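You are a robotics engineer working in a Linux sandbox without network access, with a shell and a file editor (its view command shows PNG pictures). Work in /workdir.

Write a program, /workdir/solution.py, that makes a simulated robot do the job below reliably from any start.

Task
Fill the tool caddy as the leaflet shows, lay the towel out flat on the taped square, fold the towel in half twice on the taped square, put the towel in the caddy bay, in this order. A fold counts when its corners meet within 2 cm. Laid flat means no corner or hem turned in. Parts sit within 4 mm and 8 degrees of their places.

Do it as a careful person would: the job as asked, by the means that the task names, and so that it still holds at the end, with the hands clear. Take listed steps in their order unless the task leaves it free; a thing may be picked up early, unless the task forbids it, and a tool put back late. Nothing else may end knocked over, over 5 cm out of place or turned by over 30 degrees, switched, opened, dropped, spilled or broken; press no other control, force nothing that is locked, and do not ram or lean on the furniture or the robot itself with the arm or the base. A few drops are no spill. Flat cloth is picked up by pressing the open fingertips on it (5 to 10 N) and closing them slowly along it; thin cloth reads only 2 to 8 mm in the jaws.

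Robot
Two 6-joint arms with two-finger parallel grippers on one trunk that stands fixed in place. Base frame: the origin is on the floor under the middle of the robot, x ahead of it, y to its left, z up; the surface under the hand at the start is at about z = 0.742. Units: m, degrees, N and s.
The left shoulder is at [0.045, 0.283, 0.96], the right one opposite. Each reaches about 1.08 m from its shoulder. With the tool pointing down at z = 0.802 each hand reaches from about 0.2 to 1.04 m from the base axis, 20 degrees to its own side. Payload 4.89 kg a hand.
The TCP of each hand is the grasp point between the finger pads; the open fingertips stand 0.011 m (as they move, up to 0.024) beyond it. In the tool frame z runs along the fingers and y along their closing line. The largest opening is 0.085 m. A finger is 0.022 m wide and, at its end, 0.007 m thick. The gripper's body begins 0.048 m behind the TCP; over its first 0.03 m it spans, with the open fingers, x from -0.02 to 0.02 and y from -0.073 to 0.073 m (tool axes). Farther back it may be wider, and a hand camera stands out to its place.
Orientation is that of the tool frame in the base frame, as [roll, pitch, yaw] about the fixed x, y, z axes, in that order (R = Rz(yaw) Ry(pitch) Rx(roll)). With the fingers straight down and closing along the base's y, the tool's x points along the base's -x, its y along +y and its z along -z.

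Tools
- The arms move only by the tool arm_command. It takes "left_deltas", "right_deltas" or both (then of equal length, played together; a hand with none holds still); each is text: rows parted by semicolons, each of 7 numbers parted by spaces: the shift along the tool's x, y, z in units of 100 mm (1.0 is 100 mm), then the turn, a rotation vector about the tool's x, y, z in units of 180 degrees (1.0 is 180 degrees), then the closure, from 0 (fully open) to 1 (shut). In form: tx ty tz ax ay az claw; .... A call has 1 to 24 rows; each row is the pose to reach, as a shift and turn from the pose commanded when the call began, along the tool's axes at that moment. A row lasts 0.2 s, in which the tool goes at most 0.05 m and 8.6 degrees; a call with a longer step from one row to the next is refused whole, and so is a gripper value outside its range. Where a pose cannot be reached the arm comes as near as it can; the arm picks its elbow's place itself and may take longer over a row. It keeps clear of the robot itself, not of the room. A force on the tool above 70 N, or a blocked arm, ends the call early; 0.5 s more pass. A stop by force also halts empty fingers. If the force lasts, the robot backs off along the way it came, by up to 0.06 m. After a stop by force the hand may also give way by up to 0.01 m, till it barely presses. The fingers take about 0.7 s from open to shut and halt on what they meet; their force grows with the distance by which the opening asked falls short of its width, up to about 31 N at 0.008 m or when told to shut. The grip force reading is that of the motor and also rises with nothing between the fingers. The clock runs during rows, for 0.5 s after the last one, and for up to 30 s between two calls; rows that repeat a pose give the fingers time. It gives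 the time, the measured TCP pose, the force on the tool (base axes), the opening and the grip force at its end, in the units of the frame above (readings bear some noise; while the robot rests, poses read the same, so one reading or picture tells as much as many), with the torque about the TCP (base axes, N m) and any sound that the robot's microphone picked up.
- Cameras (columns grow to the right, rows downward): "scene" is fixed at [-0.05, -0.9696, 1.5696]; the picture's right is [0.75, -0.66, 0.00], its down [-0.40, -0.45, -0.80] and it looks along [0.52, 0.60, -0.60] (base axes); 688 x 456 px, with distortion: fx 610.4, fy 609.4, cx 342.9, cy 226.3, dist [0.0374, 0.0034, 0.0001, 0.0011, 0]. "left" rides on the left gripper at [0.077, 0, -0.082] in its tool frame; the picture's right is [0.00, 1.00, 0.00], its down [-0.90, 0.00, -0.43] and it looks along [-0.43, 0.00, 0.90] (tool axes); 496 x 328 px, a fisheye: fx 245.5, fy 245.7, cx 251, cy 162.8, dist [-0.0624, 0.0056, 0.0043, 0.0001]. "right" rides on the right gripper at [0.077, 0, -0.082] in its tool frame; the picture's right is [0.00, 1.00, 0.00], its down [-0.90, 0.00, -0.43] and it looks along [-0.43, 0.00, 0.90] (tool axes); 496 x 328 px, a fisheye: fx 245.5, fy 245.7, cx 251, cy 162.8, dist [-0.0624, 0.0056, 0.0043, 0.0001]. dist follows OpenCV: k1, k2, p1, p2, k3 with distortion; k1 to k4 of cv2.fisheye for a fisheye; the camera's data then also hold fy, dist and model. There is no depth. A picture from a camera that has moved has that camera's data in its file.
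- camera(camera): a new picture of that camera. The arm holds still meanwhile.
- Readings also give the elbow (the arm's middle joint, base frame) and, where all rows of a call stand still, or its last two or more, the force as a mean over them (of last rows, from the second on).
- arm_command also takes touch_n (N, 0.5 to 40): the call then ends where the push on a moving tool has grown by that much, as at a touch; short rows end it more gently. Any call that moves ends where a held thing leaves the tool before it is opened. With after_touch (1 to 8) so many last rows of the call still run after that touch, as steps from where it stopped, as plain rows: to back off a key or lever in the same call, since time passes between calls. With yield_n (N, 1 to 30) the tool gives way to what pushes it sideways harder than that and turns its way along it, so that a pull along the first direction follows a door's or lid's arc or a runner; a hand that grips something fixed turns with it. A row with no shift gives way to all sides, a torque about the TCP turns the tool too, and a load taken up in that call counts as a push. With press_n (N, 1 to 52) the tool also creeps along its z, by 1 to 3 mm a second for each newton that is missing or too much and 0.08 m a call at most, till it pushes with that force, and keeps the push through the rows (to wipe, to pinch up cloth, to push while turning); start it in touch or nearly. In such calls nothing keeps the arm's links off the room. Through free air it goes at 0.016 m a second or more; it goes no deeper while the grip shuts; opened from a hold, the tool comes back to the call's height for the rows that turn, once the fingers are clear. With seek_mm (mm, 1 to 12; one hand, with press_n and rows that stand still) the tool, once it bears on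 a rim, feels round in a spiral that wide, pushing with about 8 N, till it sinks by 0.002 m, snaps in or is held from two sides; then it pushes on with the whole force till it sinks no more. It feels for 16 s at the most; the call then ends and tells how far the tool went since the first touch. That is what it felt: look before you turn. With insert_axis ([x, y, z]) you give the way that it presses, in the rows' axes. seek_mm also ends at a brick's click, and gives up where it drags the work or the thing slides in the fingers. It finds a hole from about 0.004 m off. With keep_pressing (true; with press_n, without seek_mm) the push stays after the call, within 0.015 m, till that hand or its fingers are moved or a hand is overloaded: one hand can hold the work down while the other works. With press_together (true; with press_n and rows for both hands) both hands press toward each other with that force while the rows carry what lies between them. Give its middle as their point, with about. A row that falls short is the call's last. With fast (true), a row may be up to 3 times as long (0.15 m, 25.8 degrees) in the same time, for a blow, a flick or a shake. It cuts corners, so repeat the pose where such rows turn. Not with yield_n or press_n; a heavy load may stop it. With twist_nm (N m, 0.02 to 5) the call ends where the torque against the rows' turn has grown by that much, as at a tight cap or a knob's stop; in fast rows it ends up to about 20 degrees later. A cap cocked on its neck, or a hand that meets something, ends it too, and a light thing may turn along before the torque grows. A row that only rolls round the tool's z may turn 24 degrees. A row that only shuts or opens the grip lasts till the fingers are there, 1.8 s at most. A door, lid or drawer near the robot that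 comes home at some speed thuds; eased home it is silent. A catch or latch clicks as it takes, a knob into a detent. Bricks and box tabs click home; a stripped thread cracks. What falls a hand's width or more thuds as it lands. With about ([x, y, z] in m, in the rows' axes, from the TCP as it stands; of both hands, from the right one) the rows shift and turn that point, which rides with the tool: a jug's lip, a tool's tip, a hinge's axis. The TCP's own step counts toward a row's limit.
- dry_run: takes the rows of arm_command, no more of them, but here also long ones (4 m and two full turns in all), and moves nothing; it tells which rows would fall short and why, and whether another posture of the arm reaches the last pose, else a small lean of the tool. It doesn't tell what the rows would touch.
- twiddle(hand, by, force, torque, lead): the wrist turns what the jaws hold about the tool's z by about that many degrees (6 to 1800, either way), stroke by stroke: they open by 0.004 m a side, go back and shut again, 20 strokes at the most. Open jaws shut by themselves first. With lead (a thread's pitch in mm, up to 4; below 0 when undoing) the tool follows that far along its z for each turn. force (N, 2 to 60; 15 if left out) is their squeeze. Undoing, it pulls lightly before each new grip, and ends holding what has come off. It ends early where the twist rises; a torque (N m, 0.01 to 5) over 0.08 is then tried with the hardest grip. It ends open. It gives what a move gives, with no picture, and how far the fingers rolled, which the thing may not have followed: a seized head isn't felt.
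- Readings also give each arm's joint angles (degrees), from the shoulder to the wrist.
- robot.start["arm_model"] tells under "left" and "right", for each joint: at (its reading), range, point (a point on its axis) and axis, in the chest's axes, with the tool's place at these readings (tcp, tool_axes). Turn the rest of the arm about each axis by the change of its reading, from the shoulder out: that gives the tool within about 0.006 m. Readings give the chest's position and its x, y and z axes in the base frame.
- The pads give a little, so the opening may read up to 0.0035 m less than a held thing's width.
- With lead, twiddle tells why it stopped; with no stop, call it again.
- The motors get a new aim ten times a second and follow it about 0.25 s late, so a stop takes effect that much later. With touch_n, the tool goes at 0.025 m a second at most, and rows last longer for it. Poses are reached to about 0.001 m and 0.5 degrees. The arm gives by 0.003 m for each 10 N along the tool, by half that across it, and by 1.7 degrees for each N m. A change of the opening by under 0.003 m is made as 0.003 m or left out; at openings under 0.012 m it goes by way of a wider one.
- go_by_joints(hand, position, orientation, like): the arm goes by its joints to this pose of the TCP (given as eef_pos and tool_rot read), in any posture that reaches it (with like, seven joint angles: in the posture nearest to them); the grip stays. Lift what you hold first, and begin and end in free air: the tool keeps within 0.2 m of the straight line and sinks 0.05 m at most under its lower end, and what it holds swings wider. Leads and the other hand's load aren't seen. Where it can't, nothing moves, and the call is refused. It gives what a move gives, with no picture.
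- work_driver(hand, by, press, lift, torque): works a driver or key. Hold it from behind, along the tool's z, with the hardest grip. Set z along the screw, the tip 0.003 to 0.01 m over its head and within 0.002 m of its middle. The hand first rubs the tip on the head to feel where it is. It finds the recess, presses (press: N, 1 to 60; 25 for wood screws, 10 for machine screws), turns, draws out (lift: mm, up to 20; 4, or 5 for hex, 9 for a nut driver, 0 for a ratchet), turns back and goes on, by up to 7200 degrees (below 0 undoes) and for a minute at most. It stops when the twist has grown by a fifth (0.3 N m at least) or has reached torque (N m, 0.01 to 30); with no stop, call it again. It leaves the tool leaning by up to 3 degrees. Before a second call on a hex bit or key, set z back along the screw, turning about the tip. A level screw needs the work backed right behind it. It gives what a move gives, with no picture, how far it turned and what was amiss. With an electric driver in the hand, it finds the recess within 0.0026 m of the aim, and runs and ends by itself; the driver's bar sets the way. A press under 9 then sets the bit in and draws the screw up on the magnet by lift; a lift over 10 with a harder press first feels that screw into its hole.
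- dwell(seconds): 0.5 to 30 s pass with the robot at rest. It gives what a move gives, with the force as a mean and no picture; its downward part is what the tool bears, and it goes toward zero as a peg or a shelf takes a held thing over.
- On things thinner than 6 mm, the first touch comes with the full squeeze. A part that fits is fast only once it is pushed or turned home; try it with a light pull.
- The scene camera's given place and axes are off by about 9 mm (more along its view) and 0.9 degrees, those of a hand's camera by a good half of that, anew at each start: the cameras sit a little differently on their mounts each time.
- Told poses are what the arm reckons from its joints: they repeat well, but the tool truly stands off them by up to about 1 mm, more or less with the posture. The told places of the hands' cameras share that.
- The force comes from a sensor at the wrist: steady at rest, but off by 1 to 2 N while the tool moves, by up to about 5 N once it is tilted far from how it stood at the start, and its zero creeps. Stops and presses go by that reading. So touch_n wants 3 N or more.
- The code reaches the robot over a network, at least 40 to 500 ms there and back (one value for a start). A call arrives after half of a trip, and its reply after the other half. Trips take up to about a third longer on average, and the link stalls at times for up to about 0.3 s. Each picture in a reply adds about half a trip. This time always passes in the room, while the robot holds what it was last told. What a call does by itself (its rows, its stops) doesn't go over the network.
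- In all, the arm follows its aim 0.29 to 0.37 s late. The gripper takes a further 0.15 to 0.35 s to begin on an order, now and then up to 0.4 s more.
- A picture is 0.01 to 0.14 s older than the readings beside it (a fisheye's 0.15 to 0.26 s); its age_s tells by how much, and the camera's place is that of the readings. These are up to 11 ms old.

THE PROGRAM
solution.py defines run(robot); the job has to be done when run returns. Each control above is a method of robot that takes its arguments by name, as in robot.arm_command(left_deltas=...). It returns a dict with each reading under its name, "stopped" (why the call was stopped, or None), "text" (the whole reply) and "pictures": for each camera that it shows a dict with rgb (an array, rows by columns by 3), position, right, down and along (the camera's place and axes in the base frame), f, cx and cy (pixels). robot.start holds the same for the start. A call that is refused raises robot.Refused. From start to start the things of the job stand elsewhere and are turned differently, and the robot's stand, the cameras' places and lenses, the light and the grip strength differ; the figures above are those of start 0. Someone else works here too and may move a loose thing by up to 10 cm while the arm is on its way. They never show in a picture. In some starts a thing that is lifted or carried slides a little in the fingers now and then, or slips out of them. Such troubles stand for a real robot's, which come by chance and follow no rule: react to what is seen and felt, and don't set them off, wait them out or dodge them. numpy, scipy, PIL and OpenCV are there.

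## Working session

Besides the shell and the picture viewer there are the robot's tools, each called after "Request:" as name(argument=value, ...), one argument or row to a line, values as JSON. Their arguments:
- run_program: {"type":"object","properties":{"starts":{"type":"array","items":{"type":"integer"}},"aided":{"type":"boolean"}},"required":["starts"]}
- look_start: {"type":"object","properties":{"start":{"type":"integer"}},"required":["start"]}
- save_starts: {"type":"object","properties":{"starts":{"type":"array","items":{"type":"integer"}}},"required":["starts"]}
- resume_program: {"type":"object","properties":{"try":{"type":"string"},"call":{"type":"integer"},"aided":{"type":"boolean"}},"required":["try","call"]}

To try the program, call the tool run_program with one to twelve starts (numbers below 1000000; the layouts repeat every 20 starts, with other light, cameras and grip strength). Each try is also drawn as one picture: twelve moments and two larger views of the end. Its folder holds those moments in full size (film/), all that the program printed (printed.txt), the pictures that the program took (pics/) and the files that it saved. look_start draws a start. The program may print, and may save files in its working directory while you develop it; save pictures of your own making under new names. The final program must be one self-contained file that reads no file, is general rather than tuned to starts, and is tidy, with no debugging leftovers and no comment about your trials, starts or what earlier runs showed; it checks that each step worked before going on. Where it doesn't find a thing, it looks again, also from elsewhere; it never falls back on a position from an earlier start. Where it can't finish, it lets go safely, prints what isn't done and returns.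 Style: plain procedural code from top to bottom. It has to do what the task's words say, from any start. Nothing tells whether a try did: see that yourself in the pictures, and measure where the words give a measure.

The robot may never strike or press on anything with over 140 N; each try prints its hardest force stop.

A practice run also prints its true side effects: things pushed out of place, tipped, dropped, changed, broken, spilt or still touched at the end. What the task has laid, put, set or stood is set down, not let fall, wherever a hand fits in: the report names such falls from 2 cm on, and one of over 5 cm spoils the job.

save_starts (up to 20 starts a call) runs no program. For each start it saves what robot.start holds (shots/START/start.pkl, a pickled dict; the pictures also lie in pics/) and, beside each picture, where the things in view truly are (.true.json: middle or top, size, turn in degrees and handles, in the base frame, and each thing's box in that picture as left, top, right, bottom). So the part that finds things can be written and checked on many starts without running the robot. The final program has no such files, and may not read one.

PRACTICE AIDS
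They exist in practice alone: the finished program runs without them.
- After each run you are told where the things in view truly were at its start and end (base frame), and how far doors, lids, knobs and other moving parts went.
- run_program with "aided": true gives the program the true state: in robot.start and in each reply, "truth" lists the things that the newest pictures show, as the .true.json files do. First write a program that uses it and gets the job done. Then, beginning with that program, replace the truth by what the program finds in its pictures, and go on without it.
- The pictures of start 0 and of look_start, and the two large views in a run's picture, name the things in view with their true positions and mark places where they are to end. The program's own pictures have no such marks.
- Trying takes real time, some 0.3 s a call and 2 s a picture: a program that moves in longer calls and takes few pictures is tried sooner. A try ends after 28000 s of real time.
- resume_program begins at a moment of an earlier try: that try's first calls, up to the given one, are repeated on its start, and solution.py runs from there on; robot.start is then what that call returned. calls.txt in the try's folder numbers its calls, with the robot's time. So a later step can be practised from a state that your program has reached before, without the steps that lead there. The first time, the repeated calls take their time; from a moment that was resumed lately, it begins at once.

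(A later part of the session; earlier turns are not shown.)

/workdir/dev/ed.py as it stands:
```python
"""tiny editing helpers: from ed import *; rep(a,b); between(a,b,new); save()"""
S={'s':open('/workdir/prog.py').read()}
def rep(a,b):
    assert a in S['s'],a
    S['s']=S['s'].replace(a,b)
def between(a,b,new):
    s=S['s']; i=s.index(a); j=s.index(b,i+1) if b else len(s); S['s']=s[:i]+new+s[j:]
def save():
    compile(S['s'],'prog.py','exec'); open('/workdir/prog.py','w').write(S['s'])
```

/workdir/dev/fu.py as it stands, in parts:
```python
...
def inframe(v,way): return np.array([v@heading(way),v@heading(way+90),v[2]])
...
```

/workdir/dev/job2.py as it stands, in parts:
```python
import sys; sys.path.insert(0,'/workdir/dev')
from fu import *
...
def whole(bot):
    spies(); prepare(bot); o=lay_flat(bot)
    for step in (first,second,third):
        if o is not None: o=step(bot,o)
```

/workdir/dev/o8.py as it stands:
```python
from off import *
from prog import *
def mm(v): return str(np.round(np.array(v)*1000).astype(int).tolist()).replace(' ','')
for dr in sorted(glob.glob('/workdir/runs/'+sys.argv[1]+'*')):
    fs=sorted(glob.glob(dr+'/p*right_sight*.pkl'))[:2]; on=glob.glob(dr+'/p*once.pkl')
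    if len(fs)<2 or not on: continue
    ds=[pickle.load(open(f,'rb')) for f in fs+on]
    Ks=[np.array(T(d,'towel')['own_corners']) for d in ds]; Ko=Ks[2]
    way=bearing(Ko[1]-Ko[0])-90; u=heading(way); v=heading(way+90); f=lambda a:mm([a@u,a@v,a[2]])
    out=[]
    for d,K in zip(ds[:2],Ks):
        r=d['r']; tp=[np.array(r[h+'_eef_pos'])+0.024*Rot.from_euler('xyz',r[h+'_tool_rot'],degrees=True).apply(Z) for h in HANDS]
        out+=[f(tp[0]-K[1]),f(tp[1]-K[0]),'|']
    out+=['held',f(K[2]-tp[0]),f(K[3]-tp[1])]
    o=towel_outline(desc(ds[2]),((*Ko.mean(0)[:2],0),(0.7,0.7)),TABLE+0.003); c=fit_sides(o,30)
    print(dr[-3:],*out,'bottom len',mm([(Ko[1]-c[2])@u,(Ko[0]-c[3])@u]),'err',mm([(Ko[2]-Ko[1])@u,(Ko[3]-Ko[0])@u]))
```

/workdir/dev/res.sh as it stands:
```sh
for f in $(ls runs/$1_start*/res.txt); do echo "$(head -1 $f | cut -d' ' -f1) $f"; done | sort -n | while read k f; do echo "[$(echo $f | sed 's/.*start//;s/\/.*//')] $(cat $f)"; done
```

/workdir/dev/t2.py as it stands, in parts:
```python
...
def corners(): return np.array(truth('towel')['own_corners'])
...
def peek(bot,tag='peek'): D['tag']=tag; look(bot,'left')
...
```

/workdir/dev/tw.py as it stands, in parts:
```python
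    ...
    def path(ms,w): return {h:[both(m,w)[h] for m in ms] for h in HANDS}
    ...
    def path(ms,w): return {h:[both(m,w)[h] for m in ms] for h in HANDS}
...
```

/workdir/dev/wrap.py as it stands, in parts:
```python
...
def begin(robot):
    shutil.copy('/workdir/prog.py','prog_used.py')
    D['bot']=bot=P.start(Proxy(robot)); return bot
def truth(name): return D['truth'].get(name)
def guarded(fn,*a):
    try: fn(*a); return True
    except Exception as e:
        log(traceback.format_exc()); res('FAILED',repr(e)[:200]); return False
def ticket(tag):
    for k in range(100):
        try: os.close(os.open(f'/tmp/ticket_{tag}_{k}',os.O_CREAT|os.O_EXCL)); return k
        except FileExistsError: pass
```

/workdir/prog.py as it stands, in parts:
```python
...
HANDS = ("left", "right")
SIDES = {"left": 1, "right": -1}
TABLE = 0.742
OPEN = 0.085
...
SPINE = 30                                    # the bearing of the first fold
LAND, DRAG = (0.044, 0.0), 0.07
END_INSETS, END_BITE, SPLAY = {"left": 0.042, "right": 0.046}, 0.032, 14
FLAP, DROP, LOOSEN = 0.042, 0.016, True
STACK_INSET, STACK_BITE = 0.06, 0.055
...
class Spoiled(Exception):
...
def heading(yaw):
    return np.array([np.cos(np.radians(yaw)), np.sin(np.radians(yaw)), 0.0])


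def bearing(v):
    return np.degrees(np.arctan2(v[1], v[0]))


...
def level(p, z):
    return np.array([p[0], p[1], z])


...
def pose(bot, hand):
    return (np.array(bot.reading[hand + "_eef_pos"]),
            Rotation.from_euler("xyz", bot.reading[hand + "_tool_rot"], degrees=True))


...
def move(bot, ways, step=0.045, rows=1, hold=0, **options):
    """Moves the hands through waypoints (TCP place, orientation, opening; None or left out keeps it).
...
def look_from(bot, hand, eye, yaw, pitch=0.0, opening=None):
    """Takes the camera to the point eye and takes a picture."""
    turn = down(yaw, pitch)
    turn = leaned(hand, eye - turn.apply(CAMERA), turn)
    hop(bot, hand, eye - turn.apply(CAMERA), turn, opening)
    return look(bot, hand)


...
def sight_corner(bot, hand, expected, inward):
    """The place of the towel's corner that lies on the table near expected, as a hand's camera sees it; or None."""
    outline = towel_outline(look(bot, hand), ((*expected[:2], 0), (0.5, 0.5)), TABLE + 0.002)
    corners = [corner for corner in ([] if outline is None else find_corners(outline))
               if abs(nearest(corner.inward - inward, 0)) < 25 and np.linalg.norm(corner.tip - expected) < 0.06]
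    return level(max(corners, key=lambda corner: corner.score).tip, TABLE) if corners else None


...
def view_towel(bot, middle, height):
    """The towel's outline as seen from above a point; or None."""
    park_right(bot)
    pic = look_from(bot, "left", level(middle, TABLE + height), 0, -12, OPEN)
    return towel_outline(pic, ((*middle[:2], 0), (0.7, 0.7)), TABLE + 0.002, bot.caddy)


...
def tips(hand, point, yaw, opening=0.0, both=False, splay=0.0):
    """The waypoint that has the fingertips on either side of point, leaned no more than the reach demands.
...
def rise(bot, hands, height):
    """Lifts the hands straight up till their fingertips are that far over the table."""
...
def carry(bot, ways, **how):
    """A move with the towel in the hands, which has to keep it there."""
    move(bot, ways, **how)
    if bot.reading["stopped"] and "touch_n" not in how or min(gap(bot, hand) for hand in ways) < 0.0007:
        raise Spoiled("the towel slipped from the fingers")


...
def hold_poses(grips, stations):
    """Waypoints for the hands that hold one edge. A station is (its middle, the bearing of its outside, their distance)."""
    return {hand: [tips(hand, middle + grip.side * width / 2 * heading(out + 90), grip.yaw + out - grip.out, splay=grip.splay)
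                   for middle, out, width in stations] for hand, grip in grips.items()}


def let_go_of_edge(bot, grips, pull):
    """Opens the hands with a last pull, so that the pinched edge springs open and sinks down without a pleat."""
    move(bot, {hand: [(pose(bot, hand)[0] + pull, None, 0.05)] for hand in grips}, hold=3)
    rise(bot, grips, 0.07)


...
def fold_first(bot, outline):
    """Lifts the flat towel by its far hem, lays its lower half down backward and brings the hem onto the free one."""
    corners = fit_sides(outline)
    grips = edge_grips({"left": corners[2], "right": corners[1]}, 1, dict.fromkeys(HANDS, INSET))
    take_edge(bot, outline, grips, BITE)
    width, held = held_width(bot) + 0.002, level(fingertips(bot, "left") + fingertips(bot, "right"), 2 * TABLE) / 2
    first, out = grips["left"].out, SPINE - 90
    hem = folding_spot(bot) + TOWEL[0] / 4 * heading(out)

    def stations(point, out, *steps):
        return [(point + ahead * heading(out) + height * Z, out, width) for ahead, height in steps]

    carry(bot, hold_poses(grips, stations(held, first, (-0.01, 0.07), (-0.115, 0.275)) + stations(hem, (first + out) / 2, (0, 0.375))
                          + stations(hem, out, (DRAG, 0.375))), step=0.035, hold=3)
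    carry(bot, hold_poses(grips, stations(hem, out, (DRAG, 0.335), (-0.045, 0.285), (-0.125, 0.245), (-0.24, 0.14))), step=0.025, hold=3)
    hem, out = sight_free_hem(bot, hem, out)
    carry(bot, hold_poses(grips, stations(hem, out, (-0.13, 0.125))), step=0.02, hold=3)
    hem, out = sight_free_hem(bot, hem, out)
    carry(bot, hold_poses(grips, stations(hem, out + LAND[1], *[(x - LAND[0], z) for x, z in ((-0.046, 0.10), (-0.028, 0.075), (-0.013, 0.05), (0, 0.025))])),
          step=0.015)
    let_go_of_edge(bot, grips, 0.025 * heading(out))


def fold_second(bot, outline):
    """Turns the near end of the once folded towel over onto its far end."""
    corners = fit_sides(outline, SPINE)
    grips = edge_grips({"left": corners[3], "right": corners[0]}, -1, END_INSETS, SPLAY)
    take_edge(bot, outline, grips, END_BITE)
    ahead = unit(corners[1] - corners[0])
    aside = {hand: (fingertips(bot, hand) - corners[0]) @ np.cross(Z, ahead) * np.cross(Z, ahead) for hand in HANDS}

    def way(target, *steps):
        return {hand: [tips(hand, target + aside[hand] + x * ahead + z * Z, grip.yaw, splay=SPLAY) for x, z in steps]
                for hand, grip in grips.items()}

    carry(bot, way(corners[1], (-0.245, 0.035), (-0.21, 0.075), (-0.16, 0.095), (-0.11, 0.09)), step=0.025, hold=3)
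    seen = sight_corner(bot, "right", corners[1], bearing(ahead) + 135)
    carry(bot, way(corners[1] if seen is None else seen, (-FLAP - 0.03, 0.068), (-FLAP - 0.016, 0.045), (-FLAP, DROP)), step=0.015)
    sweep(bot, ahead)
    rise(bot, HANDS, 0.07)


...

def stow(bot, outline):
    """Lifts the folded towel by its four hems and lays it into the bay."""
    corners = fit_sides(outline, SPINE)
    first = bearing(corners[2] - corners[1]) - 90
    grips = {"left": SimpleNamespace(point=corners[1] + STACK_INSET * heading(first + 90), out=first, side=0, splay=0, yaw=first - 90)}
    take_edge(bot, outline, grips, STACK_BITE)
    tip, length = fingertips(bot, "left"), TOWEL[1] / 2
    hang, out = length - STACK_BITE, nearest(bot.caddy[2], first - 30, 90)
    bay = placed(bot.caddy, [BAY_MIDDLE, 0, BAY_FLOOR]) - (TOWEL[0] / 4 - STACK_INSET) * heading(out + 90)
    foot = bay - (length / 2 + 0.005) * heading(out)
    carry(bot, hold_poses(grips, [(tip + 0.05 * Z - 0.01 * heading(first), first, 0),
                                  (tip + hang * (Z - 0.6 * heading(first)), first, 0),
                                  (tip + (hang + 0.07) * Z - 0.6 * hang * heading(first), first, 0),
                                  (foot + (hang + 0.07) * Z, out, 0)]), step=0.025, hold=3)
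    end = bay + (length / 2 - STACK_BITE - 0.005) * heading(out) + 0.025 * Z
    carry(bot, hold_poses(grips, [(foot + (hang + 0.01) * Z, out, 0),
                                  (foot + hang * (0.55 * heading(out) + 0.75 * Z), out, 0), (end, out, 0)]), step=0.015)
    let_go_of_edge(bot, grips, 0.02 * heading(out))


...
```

View /workdir/v/a.png

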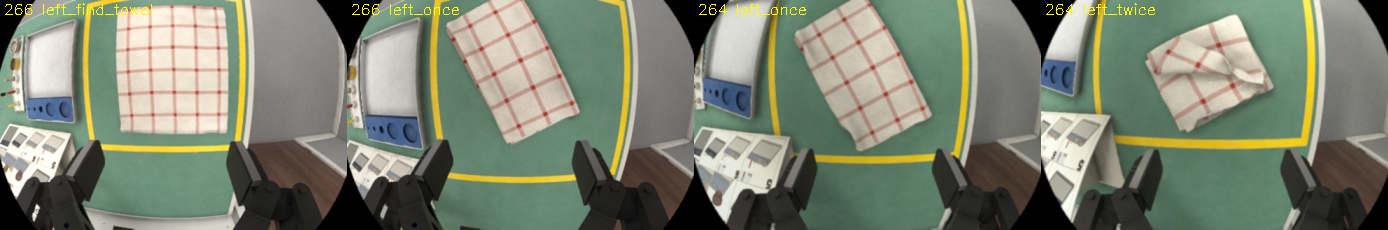

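```bash
cd /workdir
python3 - <<'EOF'
import sys; sys.path.insert(0,'/workdir/dev')
from ed import *
rep('pic = look_from(bot, "left", level(middle, TABLE + height), 0, -12, OPEN)','pic = look_from(bot, "left", level(middle, TABLE) + height * (Z - 0.09 * X), 0, -12, OPEN)')
between('    carry(bot, hold_poses(grips, stations(hem, out + LAND[1]','def fold_second','''    land_first(bot, grips, hem, out, stations)


def land_first(bot, grips, hem, out, stations):
    carry(bot, hold_poses(grips, stations(hem + LAND[2] * heading(out + 90), out + LAND[1], *[(x - LAND[0], z) for x, z in ((-0.046, 0.10), (-0.028, 0.075), (-0.013, 0.05), (0, 0.025))])),
          step=0.015)
    let_go_of_edge(bot, grips, 0.025 * heading(out))


''')
between('    def way(target, *steps):','def stow','''    def arc(target, angles):
        radius = np.linalg.norm(target - corners[0]) / 2 - FLAP
        spots = [target - (FLAP + radius * (1 + np.cos(a))) * ahead + max(0.9 * radius * np.sin(a), DROP) * Z for a in np.radians(angles)]
        return {hand: [tips(hand, spot + aside[hand], grip.yaw, splay=SPLAY) for spot in spots] for hand, grip in grips.items()}

    carry(bot, arc(corners[1], range(20, 141, 20)), step=0.025, hold=3)
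    seen = sight_corner(bot, "right", corners[1], bearing(ahead) + 135)
    carry(bot, arc(corners[1] if seen is None else seen, (160, 180)), step=0.015)
    move(bot, {hand: [(None, None, 0.04)] for hand in HANDS}, hold=3)
    sweep(bot, ahead)
    rise(bot, HANDS, 0.07)


def sweep(bot, ahead):
    move(bot, {hand: [(pose(bot, hand)[0] + 0.04 * ahead,)] for hand in HANDS}, step=0.01)


''')
rep('LAND, DRAG = (0.044, 0.0), 0.07','LAND, DRAG = (0.047, 7.0, 0.006), 0.07')
rep('FLAP, DROP, LOOSEN = 0.042, 0.016, True','FLAP, DROP = 0.040, 0.016')
save()
EOF
cat > solution.py <<'EOF'
import sys; sys.path.insert(0,'/workdir/dev')
from job2 import *
def errs(bot,tag):
    peek(bot,tag); K=corners(); way=bearing(K[1]-K[0])-90
    res('   ',tag,mm(inframe(K[2]-K[1],way)),mm(inframe(K[3]-K[0],way)),'top',int(1000*(truth('towel')['top_z']-TABLE)))
def job(bot):
    k=ticket('s'); skew=(4,7)[k%2]; mode=k//2%3
    res(k,'skew',skew,'mode',mode)
    def land(bot,G,hem,out,stations):
        c=hem+0.006*heading(out+90); x0=-0.060+0.0019*skew; u=heading(out)
        arc=((-0.046,0.10),(-0.028,0.075),(-0.013,0.05),(0,0.025)) if mode!=1 else ((-0.046,0.10),(-0.028,0.075),(-0.007,0.042))
        go=lambda *s,**kw: carry(bot,hold_poses(G,stations(c,out+skew,*[(x+x0,z) for x,z in s])),**kw)
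        go(*arc,step=0.015)
        if mode<2: P.let_go_of_edge(bot,G,0.025*u)
        else:
            go((0.026,0.009),step=0.015); move(bot,{h:[(None,None,0.04)] for h in G},hold=3)
            move(bot,{h:[(pose(bot,h)[0]+0.045*u,)] for h in G},step=0.01); rise(bot,G,0.07)
        errs(bot,'released')
        spot=lambda h,x,z: tips(h,hem+SIDES[h]*0.12*heading(out+90)+x*u+z*Z,G[h].yaw+out-G[h].out)
        move(bot,{h:[spot(h,-0.03,0.05)] for h in G},hold=4)
        move(bot,{h:[spot(h,-0.03,0.02),spot(h,-0.027,0.010)] for h in G},step=0.01,hold=2)
        move(bot,{h:[(pose(bot,h)[0]+0.003*u,)] for h in G},rows=3,hold=3,press_n=4)
        rise(bot,G,0.07)
    P.land_first=land
    whole(bot)
def run(robot):
    guarded(job,begin(robot))
EOF
```

```text
(no output)
```

Request:
run_program(
  starts=[281,282,283,284,285,288,289,290,291,293,297,298],
  aided=true,
)

```text
start 281: the program ran to its end; ended at 209 s after 107 calls; force stops 0; side effects: none; picture: runs/043_start281/film.png
truly, at the start (base frame, m): tool caddy middle [0.624, -0.077, 0.756], turned -93.0 degrees; agate mortar middle [0.478, -0.285, 0.761], turned -90.0 degrees; brass sieve middle [0.551, -0.285, 0.76], turned -90.0 degrees; agate pestle middle [0.609, -0.286, 0.783], turned -90.0 degrees; powder brush middle [0.66, -0.286, 0.797], turned -90.0 degrees; micro spatula middle [0.711, -0.286, 0.802], turned -90.0 degrees; towel middle [0.535, 0.241, 0.759], its own corners [[0.491, 0.153, 0.743], [0.51, 0.293, 0.751], [0.5, 0.406, 0.743], [0.678, 0.207, 0.743]], 36% lying open; taped square top [0.65, 0.31, 0.742], turned -90.0 degrees; caddy bay top [0.588, -0.075, 0.746], turned -93.0 degrees; white drying tray middle [0.591, -0.286, 0.754], turned -90.0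 degrees
truly, at the end (base frame, m): tool caddy middle [0.624, -0.077, 0.756], turned -93.0 degrees; agate mortar middle [0.478, -0.285, 0.761], turned -90.0 degrees; brass sieve middle [0.551, -0.285, 0.76], turned -90.0 degrees; agate pestle middle [0.609, -0.286, 0.783], turned -90.0 degrees; powder brush middle [0.66, -0.286, 0.797], turned -90.0 degrees; micro spatula middle [0.711, -0.286, 0.802], turned -90.0 degrees; towel middle [0.681, 0.284, 0.748], its own corners [[0.77, 0.249, 0.761], [0.769, 0.253, 0.743], [0.763, 0.244, 0.743], [0.797, 0.248, 0.751]], 27% lying open; taped square top [0.65, 0.31, 0.742], turned -90.0 degrees; caddy bay top [0.588, -0.075, 0.746], turned -93.0 degrees; white drying tray middle [0.591, -0.286, 0.754], turned -90.0 degrees

start 282: the program ran to its end; ended at 131 s after 79 calls; force stops 0; side effects: none; picture: runs/043_start282/film.png
truly, at the start (base frame, m): tool caddy middle [0.447, -0.068, 0.756], turned -161.0 degrees; agate mortar middle [0.327, -0.325, 0.761], turned -90.0 degrees; brass sieve middle [0.4, -0.325, 0.76], turned -90.0 degrees; agate pestle middle [0.458, -0.325, 0.783], turned -90.0 degrees; powder brush middle [0.509, -0.325, 0.797], turned -90.0 degrees; micro spatula middle [0.56, -0.325, 0.802], turned -90.0 degrees; towel middle [0.4, 0.183, 0.759], its own corners [[0.331, 0.112, 0.743], [0.33, 0.197, 0.762], [0.423, 0.341, 0.743], [0.489, 0.111, 0.764]], 33% lying open; taped square top [0.5, 0.26, 0.742], turned -90.0 degrees; caddy bay top [0.435, -0.034, 0.746], turned -161.0 degrees; grinding kit leaflet middle [0.755, -0.2, 0.875], turned -98.0 degrees; white drying tray middle [0.44, -0.325, 0.754], turned -90.0 degrees
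truly, at the end (base frame, m): tool caddy middle [0.447, -0.068, 0.756], turned -161.0 degrees; agate mortar middle [0.327, -0.325, 0.761], turned -90.0 degrees; brass sieve middle [0.4, -0.325, 0.76], turned -90.0 degrees; agate pestle middle [0.458, -0.325, 0.783], turned -90.0 degrees; powder brush middle [0.509, -0.325, 0.797], turned -90.0 degrees; micro spatula middle [0.56, -0.325, 0.802], turned -90.0 degrees; towel middle [0.533, 0.289, 0.746], its own corners [[0.455, 0.14, 0.743], [0.675, 0.308, 0.743], [0.665, 0.347, 0.747], [0.455, 0.14, 0.745]], 47% lying open; taped square top [0.5, 0.26, 0.742], turned -90.0 degrees; caddy bay top [0.435, -0.034, 0.746], turned -161.0 degrees; white drying tray middle [0.44, -0.325, 0.754], turned -90.0 degrees; grinding kit leaflet middle [0.755, -0.2, 0.875], turned -98.0 degrees

start 283: the program ran to its end; ended at 176 s after 99 calls; force stops 0; side effects: none; picture: runs/043_start283/film.png
truly, at the start (base frame, m): tool caddy middle [0.522, -0.098, 0.756], turned 178.0 degrees; agate mortar middle [0.377, -0.325, 0.761], turned -90.0 degrees; brass sieve middle [0.45, -0.325, 0.76], turned -90.0 degrees; agate pestle middle [0.508, -0.325, 0.783], turned -90.0 degrees; powder brush middle [0.559, -0.325, 0.797], turned -90.0 degrees; micro spatula middle [0.61, -0.325, 0.802], turned -90.0 degrees; towel middle [0.438, 0.155, 0.758], its own corners [[0.396, 0.101, 0.743], [0.373, 0.196, 0.757], [0.438, 0.306, 0.743], [0.537, 0.076, 0.743]], 32% lying open; taped square top [0.55, 0.26, 0.742], turned -90.0 degrees; caddy bay top [0.524, -0.062, 0.746], turned 178.0 degrees; white drying tray middle [0.49, -0.325, 0.754], turned -90.0 degrees; grinding kit leaflet middle [0.825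, -0.132, 0.875], turned -96.0 degrees
truly, at the end (base frame, m): tool caddy middle [0.522, -0.098, 0.756], turned 178.0 degrees; agate mortar middle [0.377, -0.325, 0.761], turned -90.0 degrees; brass sieve middle [0.45, -0.325, 0.76], turned -90.0 degrees; agate pestle middle [0.508, -0.325, 0.783], turned -90.0 degrees; powder brush middle [0.559, -0.325, 0.797], turned -90.0 degrees; micro spatula middle [0.61, -0.325, 0.802], turned -90.0 degrees; towel middle [0.646, 0.325, 0.748], its own corners [[0.729, 0.317, 0.757], [0.743, 0.279, 0.743], [0.737, 0.283, 0.745], [0.755, 0.324, 0.751]], 26% lying open; taped square top [0.55, 0.26, 0.742], turned -90.0 degrees; caddy bay top [0.524, -0.062, 0.746], turned 178.0 degrees; white drying tray middle [0.49, -0.325, 0.754], turned -90.0 degrees

start 284: the program ran to its end; ended at 221 s after 122 calls; force stops 0; side effects: none; picture: runs/043_start284/film.png
truly, at the start (base frame, m): tool caddy middle [0.491, -0.206, 0.756], turned -103.0 degrees; agate mortar middle [0.377, -0.425, 0.761], turned -90.0 degrees; brass sieve middle [0.45, -0.425, 0.76], turned -90.0 degrees; agate pestle middle [0.508, -0.425, 0.783], turned -90.0 degrees; powder brush middle [0.559, -0.425, 0.797], turned -90.0 degrees; micro spatula middle [0.61, -0.425, 0.802], turned -90.0 degrees; towel middle [0.442, 0.036, 0.759], its own corners [[0.397, -0.03, 0.743], [0.421, 0.098, 0.753], [0.436, 0.19, 0.743], [0.553, -0.023, 0.743]], 32% lying open; taped square top [0.55, 0.16, 0.742], turned -90.0 degrees; caddy bay top [0.455, -0.198, 0.746], turned -103.0 degrees; grinding kit leaflet middle [0.807, -0.232, 0.875], turned -91.0 degrees; white drying tray middle [0.49, -0.425, 0.754], turned -90.0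 degrees
truly, at the end (base frame, m): tool caddy middle [0.491, -0.206, 0.756], turned -103.0 degrees; agate mortar middle [0.377, -0.425, 0.761], turned -90.0 degrees; brass sieve middle [0.45, -0.425, 0.76], turned -90.0 degrees; agate pestle middle [0.508, -0.425, 0.783], turned -90.0 degrees; powder brush middle [0.559, -0.425, 0.797], turned -90.0 degrees; micro spatula middle [0.61, -0.425, 0.802], turned -90.0 degrees; towel middle [0.445, -0.194, 0.756], its own corners [[0.503, -0.268, 0.765], [0.507, -0.262, 0.747], [0.507, -0.266, 0.747], [0.509, -0.287, 0.757]], 25% lying open; taped square top [0.55, 0.16, 0.742], turned -90.0 degrees; caddy bay top [0.455, -0.198, 0.746], turned -103.0 degrees; white drying tray middle [0.49, -0.425, 0.754], turned -90.0 degrees; grinding kit leaflet middle [0.807, -0.232, 0.875], turned -91.0 degrees

start 285: the program ran to its end; ended at 264 s after 125 calls; force stops 0; side effects: none; picture: runs/043_start285/film.png
truly, at the start (base frame, m): tool caddy middle [0.594, -0.176, 0.756], turned -94.0 degrees; agate mortar middle [0.485, -0.382, 0.761], turned -92.0 degrees; brass sieve middle [0.558, -0.384, 0.76], turned -92.0 degrees; agate pestle middle [0.616, -0.386, 0.783], turned -92.0 degrees; powder brush middle [0.667, -0.387, 0.797], turned -92.0 degrees; micro spatula middle [0.718, -0.389, 0.802], turned -92.0 degrees; towel middle [0.582, 0.112, 0.759], its own corners [[0.569, 0.026, 0.743], [0.506, 0.14, 0.769], [0.523, 0.265, 0.743], [0.676, 0.093, 0.743]], 33% lying open; taped square top [0.65, 0.21, 0.742], turned -90.0 degrees; caddy bay top [0.557, -0.173, 0.746], turned -94.0 degrees; white drying tray middle [0.598, -0.385, 0.754], turned -92.0 degrees; grinding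 kit leaflet middle [0.918, -0.289, 0.875], turned -76.0 degrees
truly, at the end (base frame, m): tool caddy middle [0.594, -0.176, 0.756], turned -94.0 degrees; agate mortar middle [0.485, -0.382, 0.761], turned -92.0 degrees; brass sieve middle [0.558, -0.384, 0.76], turned -92.0 degrees; agate pestle middle [0.616, -0.386, 0.783], turned -92.0 degrees; powder brush middle [0.667, -0.387, 0.797], turned -92.0 degrees; micro spatula middle [0.718, -0.389, 0.802], turned -92.0 degrees; towel middle [0.545, -0.179, 0.758], its own corners [[0.611, -0.252, 0.766], [0.614, -0.245, 0.747], [0.611, -0.24, 0.749], [0.616, -0.254, 0.759]], 21% lying open; taped square top [0.65, 0.21, 0.742], turned -90.0 degrees; caddy bay top [0.557, -0.173, 0.746], turned -94.0 degrees; white drying tray middle [0.598, -0.385, 0.754], turned -92.0 degrees; grinding kit leaflet middle [0.918, -0.289, 0.875], turned -76.0 degrees

start 288: the program ran to its end; ended at 191 s after 109 calls; force stops 0; side effects: none; picture: runs/043_start288/film.png
truly, at the start (base frame, m): tool caddy middle [0.516, -0.174, 0.756], turned -87.0 degrees; agate mortar middle [0.438, -0.381, 0.761], turned -89.0 degrees; brass sieve middle [0.511, -0.379, 0.76], turned -89.0 degrees; agate pestle middle [0.569, -0.378, 0.783], turned -89.0 degrees; powder brush middle [0.62, -0.377, 0.797], turned -89.0 degrees; micro spatula middle [0.671, -0.376, 0.802], turned -89.0 degrees; towel middle [0.495, 0.176, 0.76], its own corners [[0.464, 0.114, 0.743], [0.463, 0.233, 0.757], [0.476, 0.326, 0.743], [0.606, 0.122, 0.744]], 31% lying open; taped square top [0.6, 0.21, 0.742], turned -90.0 degrees; caddy bay top [0.479, -0.176, 0.746], turned -87.0 degrees; white drying tray middle [0.551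, -0.379, 0.754], turned -89.0 degrees; grinding kit leaflet middle [0.862, -0.204, 0.875], turned -97.0 degrees
truly, at the end (base frame, m): tool caddy middle [0.516, -0.174, 0.756], turned -87.0 degrees; agate mortar middle [0.438, -0.381, 0.761], turned -89.0 degrees; brass sieve middle [0.511, -0.379, 0.76], turned -89.0 degrees; agate pestle middle [0.569, -0.378, 0.783], turned -89.0 degrees; powder brush middle [0.62, -0.377, 0.797], turned -89.0 degrees; micro spatula middle [0.671, -0.376, 0.802], turned -89.0 degrees; towel middle [0.638, 0.196, 0.749], its own corners [[0.711, 0.171, 0.759], [0.745, 0.168, 0.743], [0.739, 0.181, 0.744], [0.736, 0.17, 0.762]], 27% lying open; taped square top [0.6, 0.21, 0.742], turned -90.0 degrees; caddy bay top [0.479, -0.176, 0.746], turned -87.0 degrees; white drying tray middle [0.551, -0.379, 0.754], turned -89.0 degrees

start 289: the program ran to its end; ended at 224 s after 122 calls; force stops 0; side effects: none; picture: runs/043_start289/film.png
truly, at the start (base frame, m): tool caddy middle [0.519, -0.186, 0.756], turned -90.0 degrees; agate mortar middle [0.377, -0.375, 0.761], turned -90.0 degrees; brass sieve middle [0.45, -0.375, 0.76], turned -90.0 degrees; agate pestle middle [0.508, -0.375, 0.783], turned -90.0 degrees; powder brush middle [0.559, -0.375, 0.797], turned -90.0 degrees; micro spatula middle [0.61, -0.375, 0.802], turned -90.0 degrees; towel middle [0.508, 0.109, 0.759], its own corners [[0.457, 0.018, 0.743], [0.424, 0.132, 0.746], [0.51, 0.276, 0.743], [0.615, 0.039, 0.743]], 35% lying open; taped square top [0.55, 0.21, 0.742], turned -90.0 degrees; caddy bay top [0.482, -0.186, 0.746], turned -90.0 degrees; white drying tray middle [0.49, -0.375, 0.754], turned -90.0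 degrees; grinding kit leaflet middle [0.831, -0.22, 0.875], turned -77.0 degrees
truly, at the end (base frame, m): tool caddy middle [0.519, -0.186, 0.756], turned -90.0 degrees; agate mortar middle [0.377, -0.375, 0.761], turned -90.0 degrees; brass sieve middle [0.45, -0.375, 0.76], turned -90.0 degrees; agate pestle middle [0.508, -0.375, 0.783], turned -90.0 degrees; powder brush middle [0.559, -0.375, 0.797], turned -90.0 degrees; micro spatula middle [0.61, -0.375, 0.802], turned -90.0 degrees; towel middle [0.465, -0.189, 0.756], its own corners [[0.543, -0.248, 0.764], [0.548, -0.239, 0.747], [0.551, -0.258, 0.747], [0.554, -0.253, 0.761]], 24% lying open; taped square top [0.55, 0.21, 0.742], turned -90.0 degrees; caddy bay top [0.482, -0.186, 0.746], turned -90.0 degrees; white drying tray middle [0.49, -0.375, 0.754], turned -90.0 degrees; grinding kit leaflet middle [0.831, -0.22, 0.875], turned -77.0 degrees

start 290: the program ran to its end; ended at 142 s after 85 calls; force stops 0; side effects: none; picture: runs/043_start290/film.png
truly, at the start (base frame, m): tool caddy middle [0.629, -0.278, 0.756], turned -94.0 degrees; agate mortar middle [0.527, -0.475, 0.761], turned -90.0 degrees; brass sieve middle [0.6, -0.475, 0.76], turned -90.0 degrees; agate pestle middle [0.658, -0.475, 0.783], turned -90.0 degrees; powder brush middle [0.709, -0.475, 0.797], turned -90.0 degrees; micro spatula middle [0.76, -0.475, 0.802], turned -90.0 degrees; towel middle [0.677, 0.07, 0.758], its own corners [[0.62, 0.022, 0.743], [0.6, 0.106, 0.754], [0.714, 0.229, 0.743], [0.776, -0.017, 0.743]], 36% lying open; taped square top [0.7, 0.11, 0.742], turned -90.0 degrees; caddy bay top [0.593, -0.275, 0.746], turned -94.0 degrees; white drying tray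 middle [0.64, -0.475, 0.754], turned -90.0 degrees; grinding kit leaflet middle [0.972, -0.339, 0.875], turned -87.0 degrees
truly, at the end (base frame, m): tool caddy middle [0.629, -0.278, 0.756], turned -94.0 degrees; agate mortar middle [0.527, -0.475, 0.761], turned -90.0 degrees; brass sieve middle [0.6, -0.475, 0.76], turned -90.0 degrees; agate pestle middle [0.658, -0.475, 0.783], turned -90.0 degrees; powder brush middle [0.709, -0.475, 0.797], turned -90.0 degrees; micro spatula middle [0.76, -0.475, 0.802], turned -90.0 degrees; towel middle [0.658, 0.054, 0.745], its own corners [[0.579, -0.092, 0.743], [0.824, 0.06, 0.743], [0.797, 0.09, 0.745], [0.574, -0.088, 0.744]], 49% lying open; taped square top [0.7, 0.11, 0.742], turned -90.0 degrees; caddy bay top [0.593, -0.275, 0.746], turned -94.0 degrees; white drying tray middle [0.64, -0.475, 0.754], turned -90.0 degrees

start 291: the program ran to its end; ended at 252 s after 122 calls; force stops 0; side effects: none; picture: runs/043_start291/film.png
truly, at the start (base frame, m): tool caddy middle [0.515, -0.129, 0.756], turned -91.0 degrees; agate mortar middle [0.427, -0.325, 0.761], turned -90.0 degrees; brass sieve middle [0.5, -0.325, 0.76], turned -90.0 degrees; agate pestle middle [0.558, -0.325, 0.783], turned -90.0 degrees; powder brush middle [0.609, -0.325, 0.797], turned -90.0 degrees; micro spatula middle [0.66, -0.325, 0.802], turned -90.0 degrees; towel middle [0.481, 0.194, 0.756], its own corners [[0.422, 0.122, 0.743], [0.408, 0.22, 0.743], [0.466, 0.35, 0.743], [0.635, 0.174, 0.744]], 37% lying open; taped square top [0.6, 0.26, 0.742], turned -90.0 degrees; caddy bay top [0.479, -0.128, 0.746], turned -91.0 degrees; white drying tray middle [0.54, -0.325, 0.754], turned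 -90.0 degrees; grinding kit leaflet middle [0.865, -0.227, 0.875], turned -89.0 degrees
truly, at the end (base frame, m): tool caddy middle [0.515, -0.129, 0.756], turned -91.0 degrees; agate mortar middle [0.427, -0.325, 0.761], turned -90.0 degrees; brass sieve middle [0.5, -0.325, 0.76], turned -90.0 degrees; agate pestle middle [0.558, -0.325, 0.783], turned -90.0 degrees; powder brush middle [0.609, -0.325, 0.797], turned -90.0 degrees; micro spatula middle [0.66, -0.325, 0.802], turned -90.0 degrees; towel middle [0.468, -0.127, 0.755], its own corners [[0.533, -0.197, 0.766], [0.545, -0.192, 0.747], [0.545, -0.205, 0.747], [0.556, -0.193, 0.756]], 25% lying open; taped square top [0.6, 0.26, 0.742], turned -90.0 degrees; caddy bay top [0.479, -0.128, 0.746], turned -91.0 degrees; white drying tray middle [0.54, -0.325, 0.754], turned -90.0 degrees; grinding kit leaflet middle [0.865, -0.227, 0.875], turned -89.0 degrees

start 293: the program ran to its end; ended at 199 s after 110 calls; force stops 0; side effects: none; picture: runs/043_start293/film.png
truly, at the start (base frame, m): tool caddy middle [0.474, -0.273, 0.756], turned -83.0 degrees; agate mortar middle [0.377, -0.475, 0.761], turned -90.0 degrees; brass sieve middle [0.45, -0.475, 0.76], turned -90.0 degrees; agate pestle middle [0.508, -0.475, 0.783], turned -90.0 degrees; powder brush middle [0.559, -0.475, 0.797], turned -90.0 degrees; micro spatula middle [0.61, -0.475, 0.802], turned -90.0 degrees; towel middle [0.453, 0.022, 0.758], its own corners [[0.393, -0.031, 0.743], [0.412, 0.093, 0.767], [0.476, 0.177, 0.743], [0.557, -0.067, 0.743]], 34% lying open; taped square top [0.55, 0.11, 0.742], turned -90.0 degrees; caddy bay top [0.437, -0.277, 0.746], turned -83.0 degrees; grinding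 kit leaflet middle [0.802, -0.349, 0.875], turned -94.0 degrees; white drying tray middle [0.49, -0.475, 0.754], turned -90.0 degrees
truly, at the end (base frame, m): tool caddy middle [0.474, -0.273, 0.756], turned -83.0 degrees; agate mortar middle [0.377, -0.475, 0.761], turned -90.0 degrees; brass sieve middle [0.45, -0.475, 0.76], turned -90.0 degrees; agate pestle middle [0.508, -0.475, 0.783], turned -90.0 degrees; powder brush middle [0.559, -0.475, 0.797], turned -90.0 degrees; micro spatula middle [0.61, -0.475, 0.802], turned -90.0 degrees; towel middle [0.647, 0.113, 0.748], its own corners [[0.724, 0.068, 0.76], [0.744, 0.067, 0.743], [0.735, 0.076, 0.745], [0.744, 0.069, 0.762]], 25% lying open; taped square top [0.55, 0.11, 0.742], turned -90.0 degrees; caddy bay top [0.437, -0.277, 0.746], turned -83.0 degrees; white drying tray middle [0.49, -0.475, 0.754], turned -90.0 degrees

start 297: the program ran to its end; ended at 261 s after 128 calls; force stops 0; side effects: none; picture: runs/043_start297/film.png
truly, at the start (base frame, m): tool caddy middle [0.656, -0.13, 0.756], turned -86.0 degrees; agate mortar middle [0.527, -0.325, 0.761], turned -90.0 degrees; brass sieve middle [0.6, -0.325, 0.76], turned -90.0 degrees; agate pestle middle [0.658, -0.325, 0.783], turned -90.0 degrees; powder brush middle [0.709, -0.325, 0.797], turned -90.0 degrees; micro spatula middle [0.76, -0.325, 0.802], turned -90.0 degrees; towel middle [0.584, 0.196, 0.758], its own corners [[0.53, 0.137, 0.743], [0.538, 0.246, 0.762], [0.601, 0.358, 0.743], [0.66, 0.128, 0.743]], 32% lying open; taped square top [0.7, 0.26, 0.742], turned -90.0 degrees; caddy bay top [0.62, -0.132, 0.746], turned -86.0 degrees; white drying tray middle [0.64, -0.325, 0.754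], turned -90.0 degrees; grinding kit leaflet middle [0.998, -0.182, 0.875], turned -104.0 degrees
truly, at the end (base frame, m): tool caddy middle [0.656, -0.13, 0.756], turned -86.0 degrees; agate mortar middle [0.527, -0.325, 0.761], turned -90.0 degrees; brass sieve middle [0.6, -0.325, 0.76], turned -90.0 degrees; agate pestle middle [0.658, -0.325, 0.783], turned -90.0 degrees; powder brush middle [0.709, -0.325, 0.797], turned -90.0 degrees; micro spatula middle [0.76, -0.325, 0.802], turned -90.0 degrees; towel middle [0.7, 0.252, 0.748], its own corners [[0.771, 0.266, 0.764], [0.81, 0.214, 0.743], [0.8, 0.232, 0.745], [0.798, 0.273, 0.763]], 28% lying open; taped square top [0.7, 0.26, 0.742], turned -90.0 degrees; caddy bay top [0.62, -0.132, 0.746], turned -86.0 degrees; white drying tray middle [0.64, -0.325, 0.754], turned -90.0 degrees

start 298: the program ran to its end; ended at 178 s after 105 calls; force stops 0; side effects: none; picture: runs/043_start298/film.png
truly, at the start (base frame, m): tool caddy middle [0.602, -0.076, 0.756], turned -89.0 degrees; agate mortar middle [0.48, -0.279, 0.761], turned -91.0 degrees; brass sieve middle [0.553, -0.28, 0.76], turned -91.0 degrees; agate pestle middle [0.611, -0.281, 0.783], turned -91.0 degrees; powder brush middle [0.662, -0.282, 0.797], turned -91.0 degrees; micro spatula middle [0.713, -0.282, 0.802], turned -91.0 degrees; towel middle [0.532, 0.275, 0.758], its own corners [[0.473, 0.214, 0.743], [0.475, 0.334, 0.756], [0.536, 0.43, 0.743], [0.63, 0.195, 0.743]], 33% lying open; taped square top [0.65, 0.31, 0.742], turned -90.0 degrees; caddy bay top [0.566, -0.077, 0.746], turned -89.0 degrees; white drying tray middle [0.593, -0.281, 0.754], turned -91.0 degrees; grinding kit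 leaflet middle [0.928, -0.083, 0.875], turned -99.0 degrees
truly, at the end (base frame, m): tool caddy middle [0.602, -0.076, 0.756], turned -89.0 degrees; agate mortar middle [0.48, -0.279, 0.761], turned -91.0 degrees; brass sieve middle [0.553, -0.28, 0.76], turned -91.0 degrees; agate pestle middle [0.611, -0.281, 0.783], turned -91.0 degrees; powder brush middle [0.662, -0.282, 0.797], turned -91.0 degrees; micro spatula middle [0.713, -0.282, 0.802], turned -91.0 degrees; towel middle [0.662, 0.292, 0.749], its own corners [[0.721, 0.238, 0.774], [0.76, 0.254, 0.743], [0.749, 0.273, 0.745], [0.773, 0.271, 0.754]], 25% lying open; taped square top [0.65, 0.31, 0.742], turned -90.0 degrees; caddy bay top [0.566, -0.077, 0.746], turned -89.0 degrees; white drying tray middle [0.593, -0.281, 0.754], turned -91.0 degrees
```

```bash
cd /workdir && bash dev/res.sh 043 | grep -v "^lay" | sed 's/ at \[[^]]*\]//' | cut -c1-120; cd dev; python3 o8.py 043 | sed 's/ .*bottom/ bottom/' | tr '\n' ';'; python3 o10.py 043 once 4
```

```text
[291] 0 skew 4 mode 0
    released [-2,-3,2] [-6,-1,3] top 18
  ONCE [8,-6,0] [-3,-3,2] slid [0,1] g[29,29] [0,-1] [-1,-2] [2,0] [-1,-1]
  TWICE [-6,-14,1] [2,2,15] [-21,3,19] S 29 slid -1 g[31,41] [0,-2] lean0
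  BAY   [0,-13,5] [11,-1,14] [-12,-5,24] S 25 centre [-11,1] g[60]
[282] 1 skew 7 mode 0
    released [-36,16,3] [0,0,2] top 21
  ONCE [-39,11,4] [0,0,2] slid [-1,2] g[29,53] [-14,-7] [-1,-1] [-15,-10] [1,-1]
[290] 2 skew 4 mode 1
    released [-41,-7,2] [-13,-8,3] top 30
  ONCE [-39,-8,2] [-6,-2,1] slid [0,2] g[50,25] [-1,-3] [0,0] [1,-2] [0,-1]
[289] 3 skew 7 mode 1
    released [18,-9,0] [2,-1,4] top 16
  ONCE [18,-8,0] [2,-1,4] slid [0,4] g[29,24] [2,2] [0,0] [2,0] [-1,-1]
  TWICE [-4,-21,1] [0,-13,18] [-17,-6,18] S 26 slid 0 g[48,36] [1,-2] lean0
  BAY   [3,-19,5] [6,-14,19] [-5,-9,22] S 21 centre [-17,-3] g[79]
[285] 4 skew 4 mode 2
    released [-26,-1,2] [-5,3,2] top 20
  ONCE [-23,-3,2] [-3,3,2] slid [-5,9] g[22,37] [0,-1] [0,-1] [2,-2] [-1,-1]
  TWICE [-2,18,3] [2,-3,14] [-14,4,29] S 32 slid 0 g[44,67] - lean0
  BAY   [-3,5,7] [3,-9,17] [-2,-7,24] S 20 centre [-12,-8] g[63]
[288] 5 skew 7 mode 2
    released [-26,2,1] [9,7,0] top 21
  ONCE [-23,2,0] [9,8,0] slid [-3,11] g[27,24] [0,0] [-1,1] [0,0] [0,-1]
  TWICE [1,14,2] [-7,6,20] [-28,20,17] S 37 slid 1 g[53,24] [2,-1] lean0
[298] 6 skew 4 mode 0
    released [-22,-3,3] [-6,-1,3] top 18
  ONCE [-23,-2,2] [-2,-1,1] slid [0,1] g[27,41] [0,0] [-2,3] [1,0] [-2,1]
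  TWICE [0,22,3] [20,8,12] [-42,6,32] S 64 slid 1 g[32,41] - lean6
[281] 7 skew 7 mode 0
    released [2,-11,0] [7,-3,0] top 20
  ONCE [5,-13,0] [7,-3,0] slid [0,0] g[24,32] [1,1] [-2,-1] [2,1] [-1,-1]
  TWICE [-10,-5,1] [22,-18,9] [-1,-4,19] S 35 slid 1 g[48,32] [-5,14] lean1
[293] 8 skew 4 mode 1
    released [-24,-8,2] [-10,-5,1] top 19
  ONCE [-13,-6,2] [-4,-6,0] slid [1,1] g[36,44] [1,-3] [0,-2] [1,-1] [0,-1]
  TWICE [-3,12,3] [1,2,20] [-17,11,18] S 26 slid -1 g[36,36] [2,0] lean0
FAILED Spoiled('the towel is not where it was seen')
[283] 9 skew 7 mode 1
    released [-13,-4,2] [1,-1,2] top 17
  ONCE [-6,-3,2] [0,-1,2] slid [1,1] g[43,25] [2,2] [-2,0] [2,3] [0,-1]
  TWICE [-3,6,3] [33,33,9] [7,40,15] S 47 slid 1 g[40,40] [12,-26] lean6
[297] 10 skew 4 mode 2
    released [-21,2,2] [11,5,0] top 17
  ONCE [-21,1,2] [10,6,0] slid [-2,16] g[38,38] [1,-1] [-2,-2] [1,-2] [-1,-2]
  TWICE [0,21,3] [19,57,21] [-8,65,22] S 68 slid -3 g[49,56] [35,2] lean2
[284] 11 skew 7 mode 2
    released [-19,2,2] [14,8,0] top 23
  ONCE [-14,1,1] [13,9,0] slid [-9,12] g[29,29] [1,0] [2,0] [1,-2] [1,0]
  TWICE [3,5,3] [14,-14,14] [-9,6,25] S 32 slid 0 g[48,53] - lean0
  BAY   [1,-4,5] [8,-24,15] [-2,-7,23] S 26 centre [-10,0] g[97]
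281 bottom len [160,165] err [5,7];282 bottom len [137,173] err [-37,0];283 bottom len [162,171] err [-6,0];284 bottom len [162,161] err [-14,14];285 bottom len [166,171] err [-24,-3];288 bottom len [166,162] err [-23,9];289 bottom len [161,169] err [18,2];290 bottom len [161,178] err [-40,-6];291 bottom len [164,183] err [8,-3];293 bottom len [163,183] err [-13,-4];297 bottom len [164,164] err [-21,11];298 bottom len [157,178] err [-23,-2];
```

View /workdir/v/a.png

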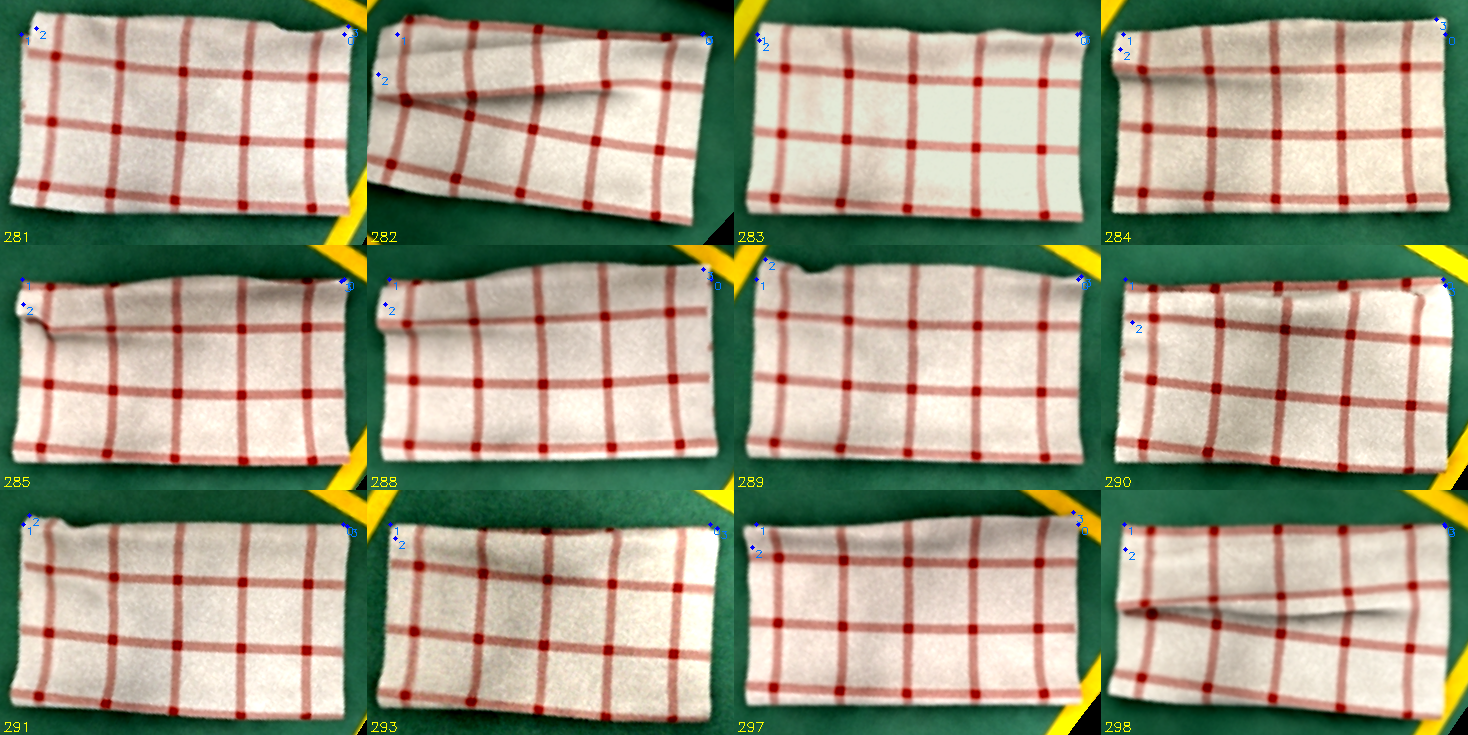

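```bash
cd /workdir
grep -l "scoop(" runs/0*/solution.py | cut -d/ -f2 | tr '\n' ' '; for d in $(grep -l "scoop(" runs/0*/solution.py | cut -d/ -f2); do cat runs/$d/res.txt | cut -c1-150 | tail -8; done; bash dev/res.sh 013 | cut -c1-140 | head -40
```

```text
034_start195 035_start195 036_start195 0 033_start195 under
  before [6,-8,-2] [0,-7,-2] open side right (1, 2)
  grab 1 [40,48] 162
  back2  0[32,-102,1] 1[-167,-77,117] 2[-172,-74,127] 3[2,-123,8] l[-175,47,105] r[-175,-47,105]
  there2 0[43,-95,1] 1[-21,-103,44] 2[-24,-101,53] 3[18,-122,8] l[-30,20,32] r[-28,-73,31]
  twice  0[0,0,1] 1[-25,-7,4] 2[-33,-9,17] 3[-27,-26,8] 
  SPREAD 37 top 0.78
  later  0[0,0,1] 1[-25,-7,4] 2[-33,-9,17] 3[-27,-26,8] 
1 033_start195 flip
  before [6,-8,-2] [0,-7,-2] open side right (1, 2)
  grab 1 [44,40] 162
  there2 0[1,92,1] 1[-114,-14,35] 2[-32,71,33] 3[1,85,3] l[-32,-48,19] r[-31,47,17]
  twice  0[0,0,1] 1[-119,-109,28] 2[14,-19,32] 3[0,-7,3] 
  SPREAD 163 top 0.776
  later  0[0,0,1] 1[-119,-109,28] 2[14,-19,32] 3[0,-7,3] 
2 033_start195 scoop
  before [6,-8,-2] [0,-7,-2] open side right (1, 2)
  grab 1 [0,0] 162
  there2 0[1,98,1] 1[-291,86,1] 2[-285,78,3] 3[1,91,3] l[-20,-40,22] r[-20,39,22]
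  twice  0[0,0,1] 1[-292,-12,1] 2[-286,-20,3] 3[0,-7,3] 
  SPREAD 292 top 0.759
  later  0[0,0,1] 1[-292,-12,1] 2[-286,-20,3] 3[0,-7,3] 
[61] 0 (0.012, 0.03, 7, 0, 0.5) 0.0 0.0  top 8
    01:291 12:351 23:288 03:352 02:458 13:452 open 0.98 top 8
1 (0.016, 0.03, 7, 0, 0.5) 0.0 0.0  top 8
    01:291 12:351 23:287 03:353 02:459 13:451 open 0.98 top 8
2 (0.02, 0.035, 7, 0, 0.5) 0.0019 0.0016 top 33
    01:293 12:351 23:289 03:336 02:454 13:446 open 0.97 top 15
3 (0.024, 0.04, 7, 0, 0.5) 0.0024 0.0024 top 40
    01:283 12:352 23:290 03:348 02:455 13:449 open 0.96 top 13
4 (0.016, 0.03, 7, 3, 0.5) 0.0016 0.0012 top 33
    01:291 12:342 23:291 03:350 02:454 13:449 open 0.97 top 11
5 (0.02, 0.035, 7, 3, 0.5) 0.0024 0.0024 top 40
    01:293 12:349 23:280 03:350 02:453 13:451 open 0.97 top 14
6 (0.016, 0.03, 7, -3, 0.5) 0.0 0.0  top 8
    01:294 12:349 23:286 03:352 02:456 13:453 open 0.97 top 8
7 (0.02, 0.035, 7, -3, 0.5) 0.0 0.0  top 9
    01:291 12:349 23:288 03:351 02:455 13:453 open 0.98 top 9
8 (0.016, 0.03, 15, 0, 0.5) 0.0076 0.0024 top 34
    01:294 12:332 23:289 03:350 02:450 13:447 open 0.96 top 15
9 (0.02, 0.035, 15, 0, 0.5) 0.0019 0.0019 top 34
    01:293 12:349 23:273 03:351 02:452 13:447 open 0.96 top 11
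10 (0.02, 0.035, 7, 0, 0) 0.0 0.0 top 12
    01:292 12:349 23:278 03:350 02:454 13:448 open 0.97 top 12
11 (0.028, 0.04, 7, 0, 0.5) 0.0029 0.0024 top 43
    01:282 12:346 23:283 03:355 02:452 13:447 open 0.97 top 11
```

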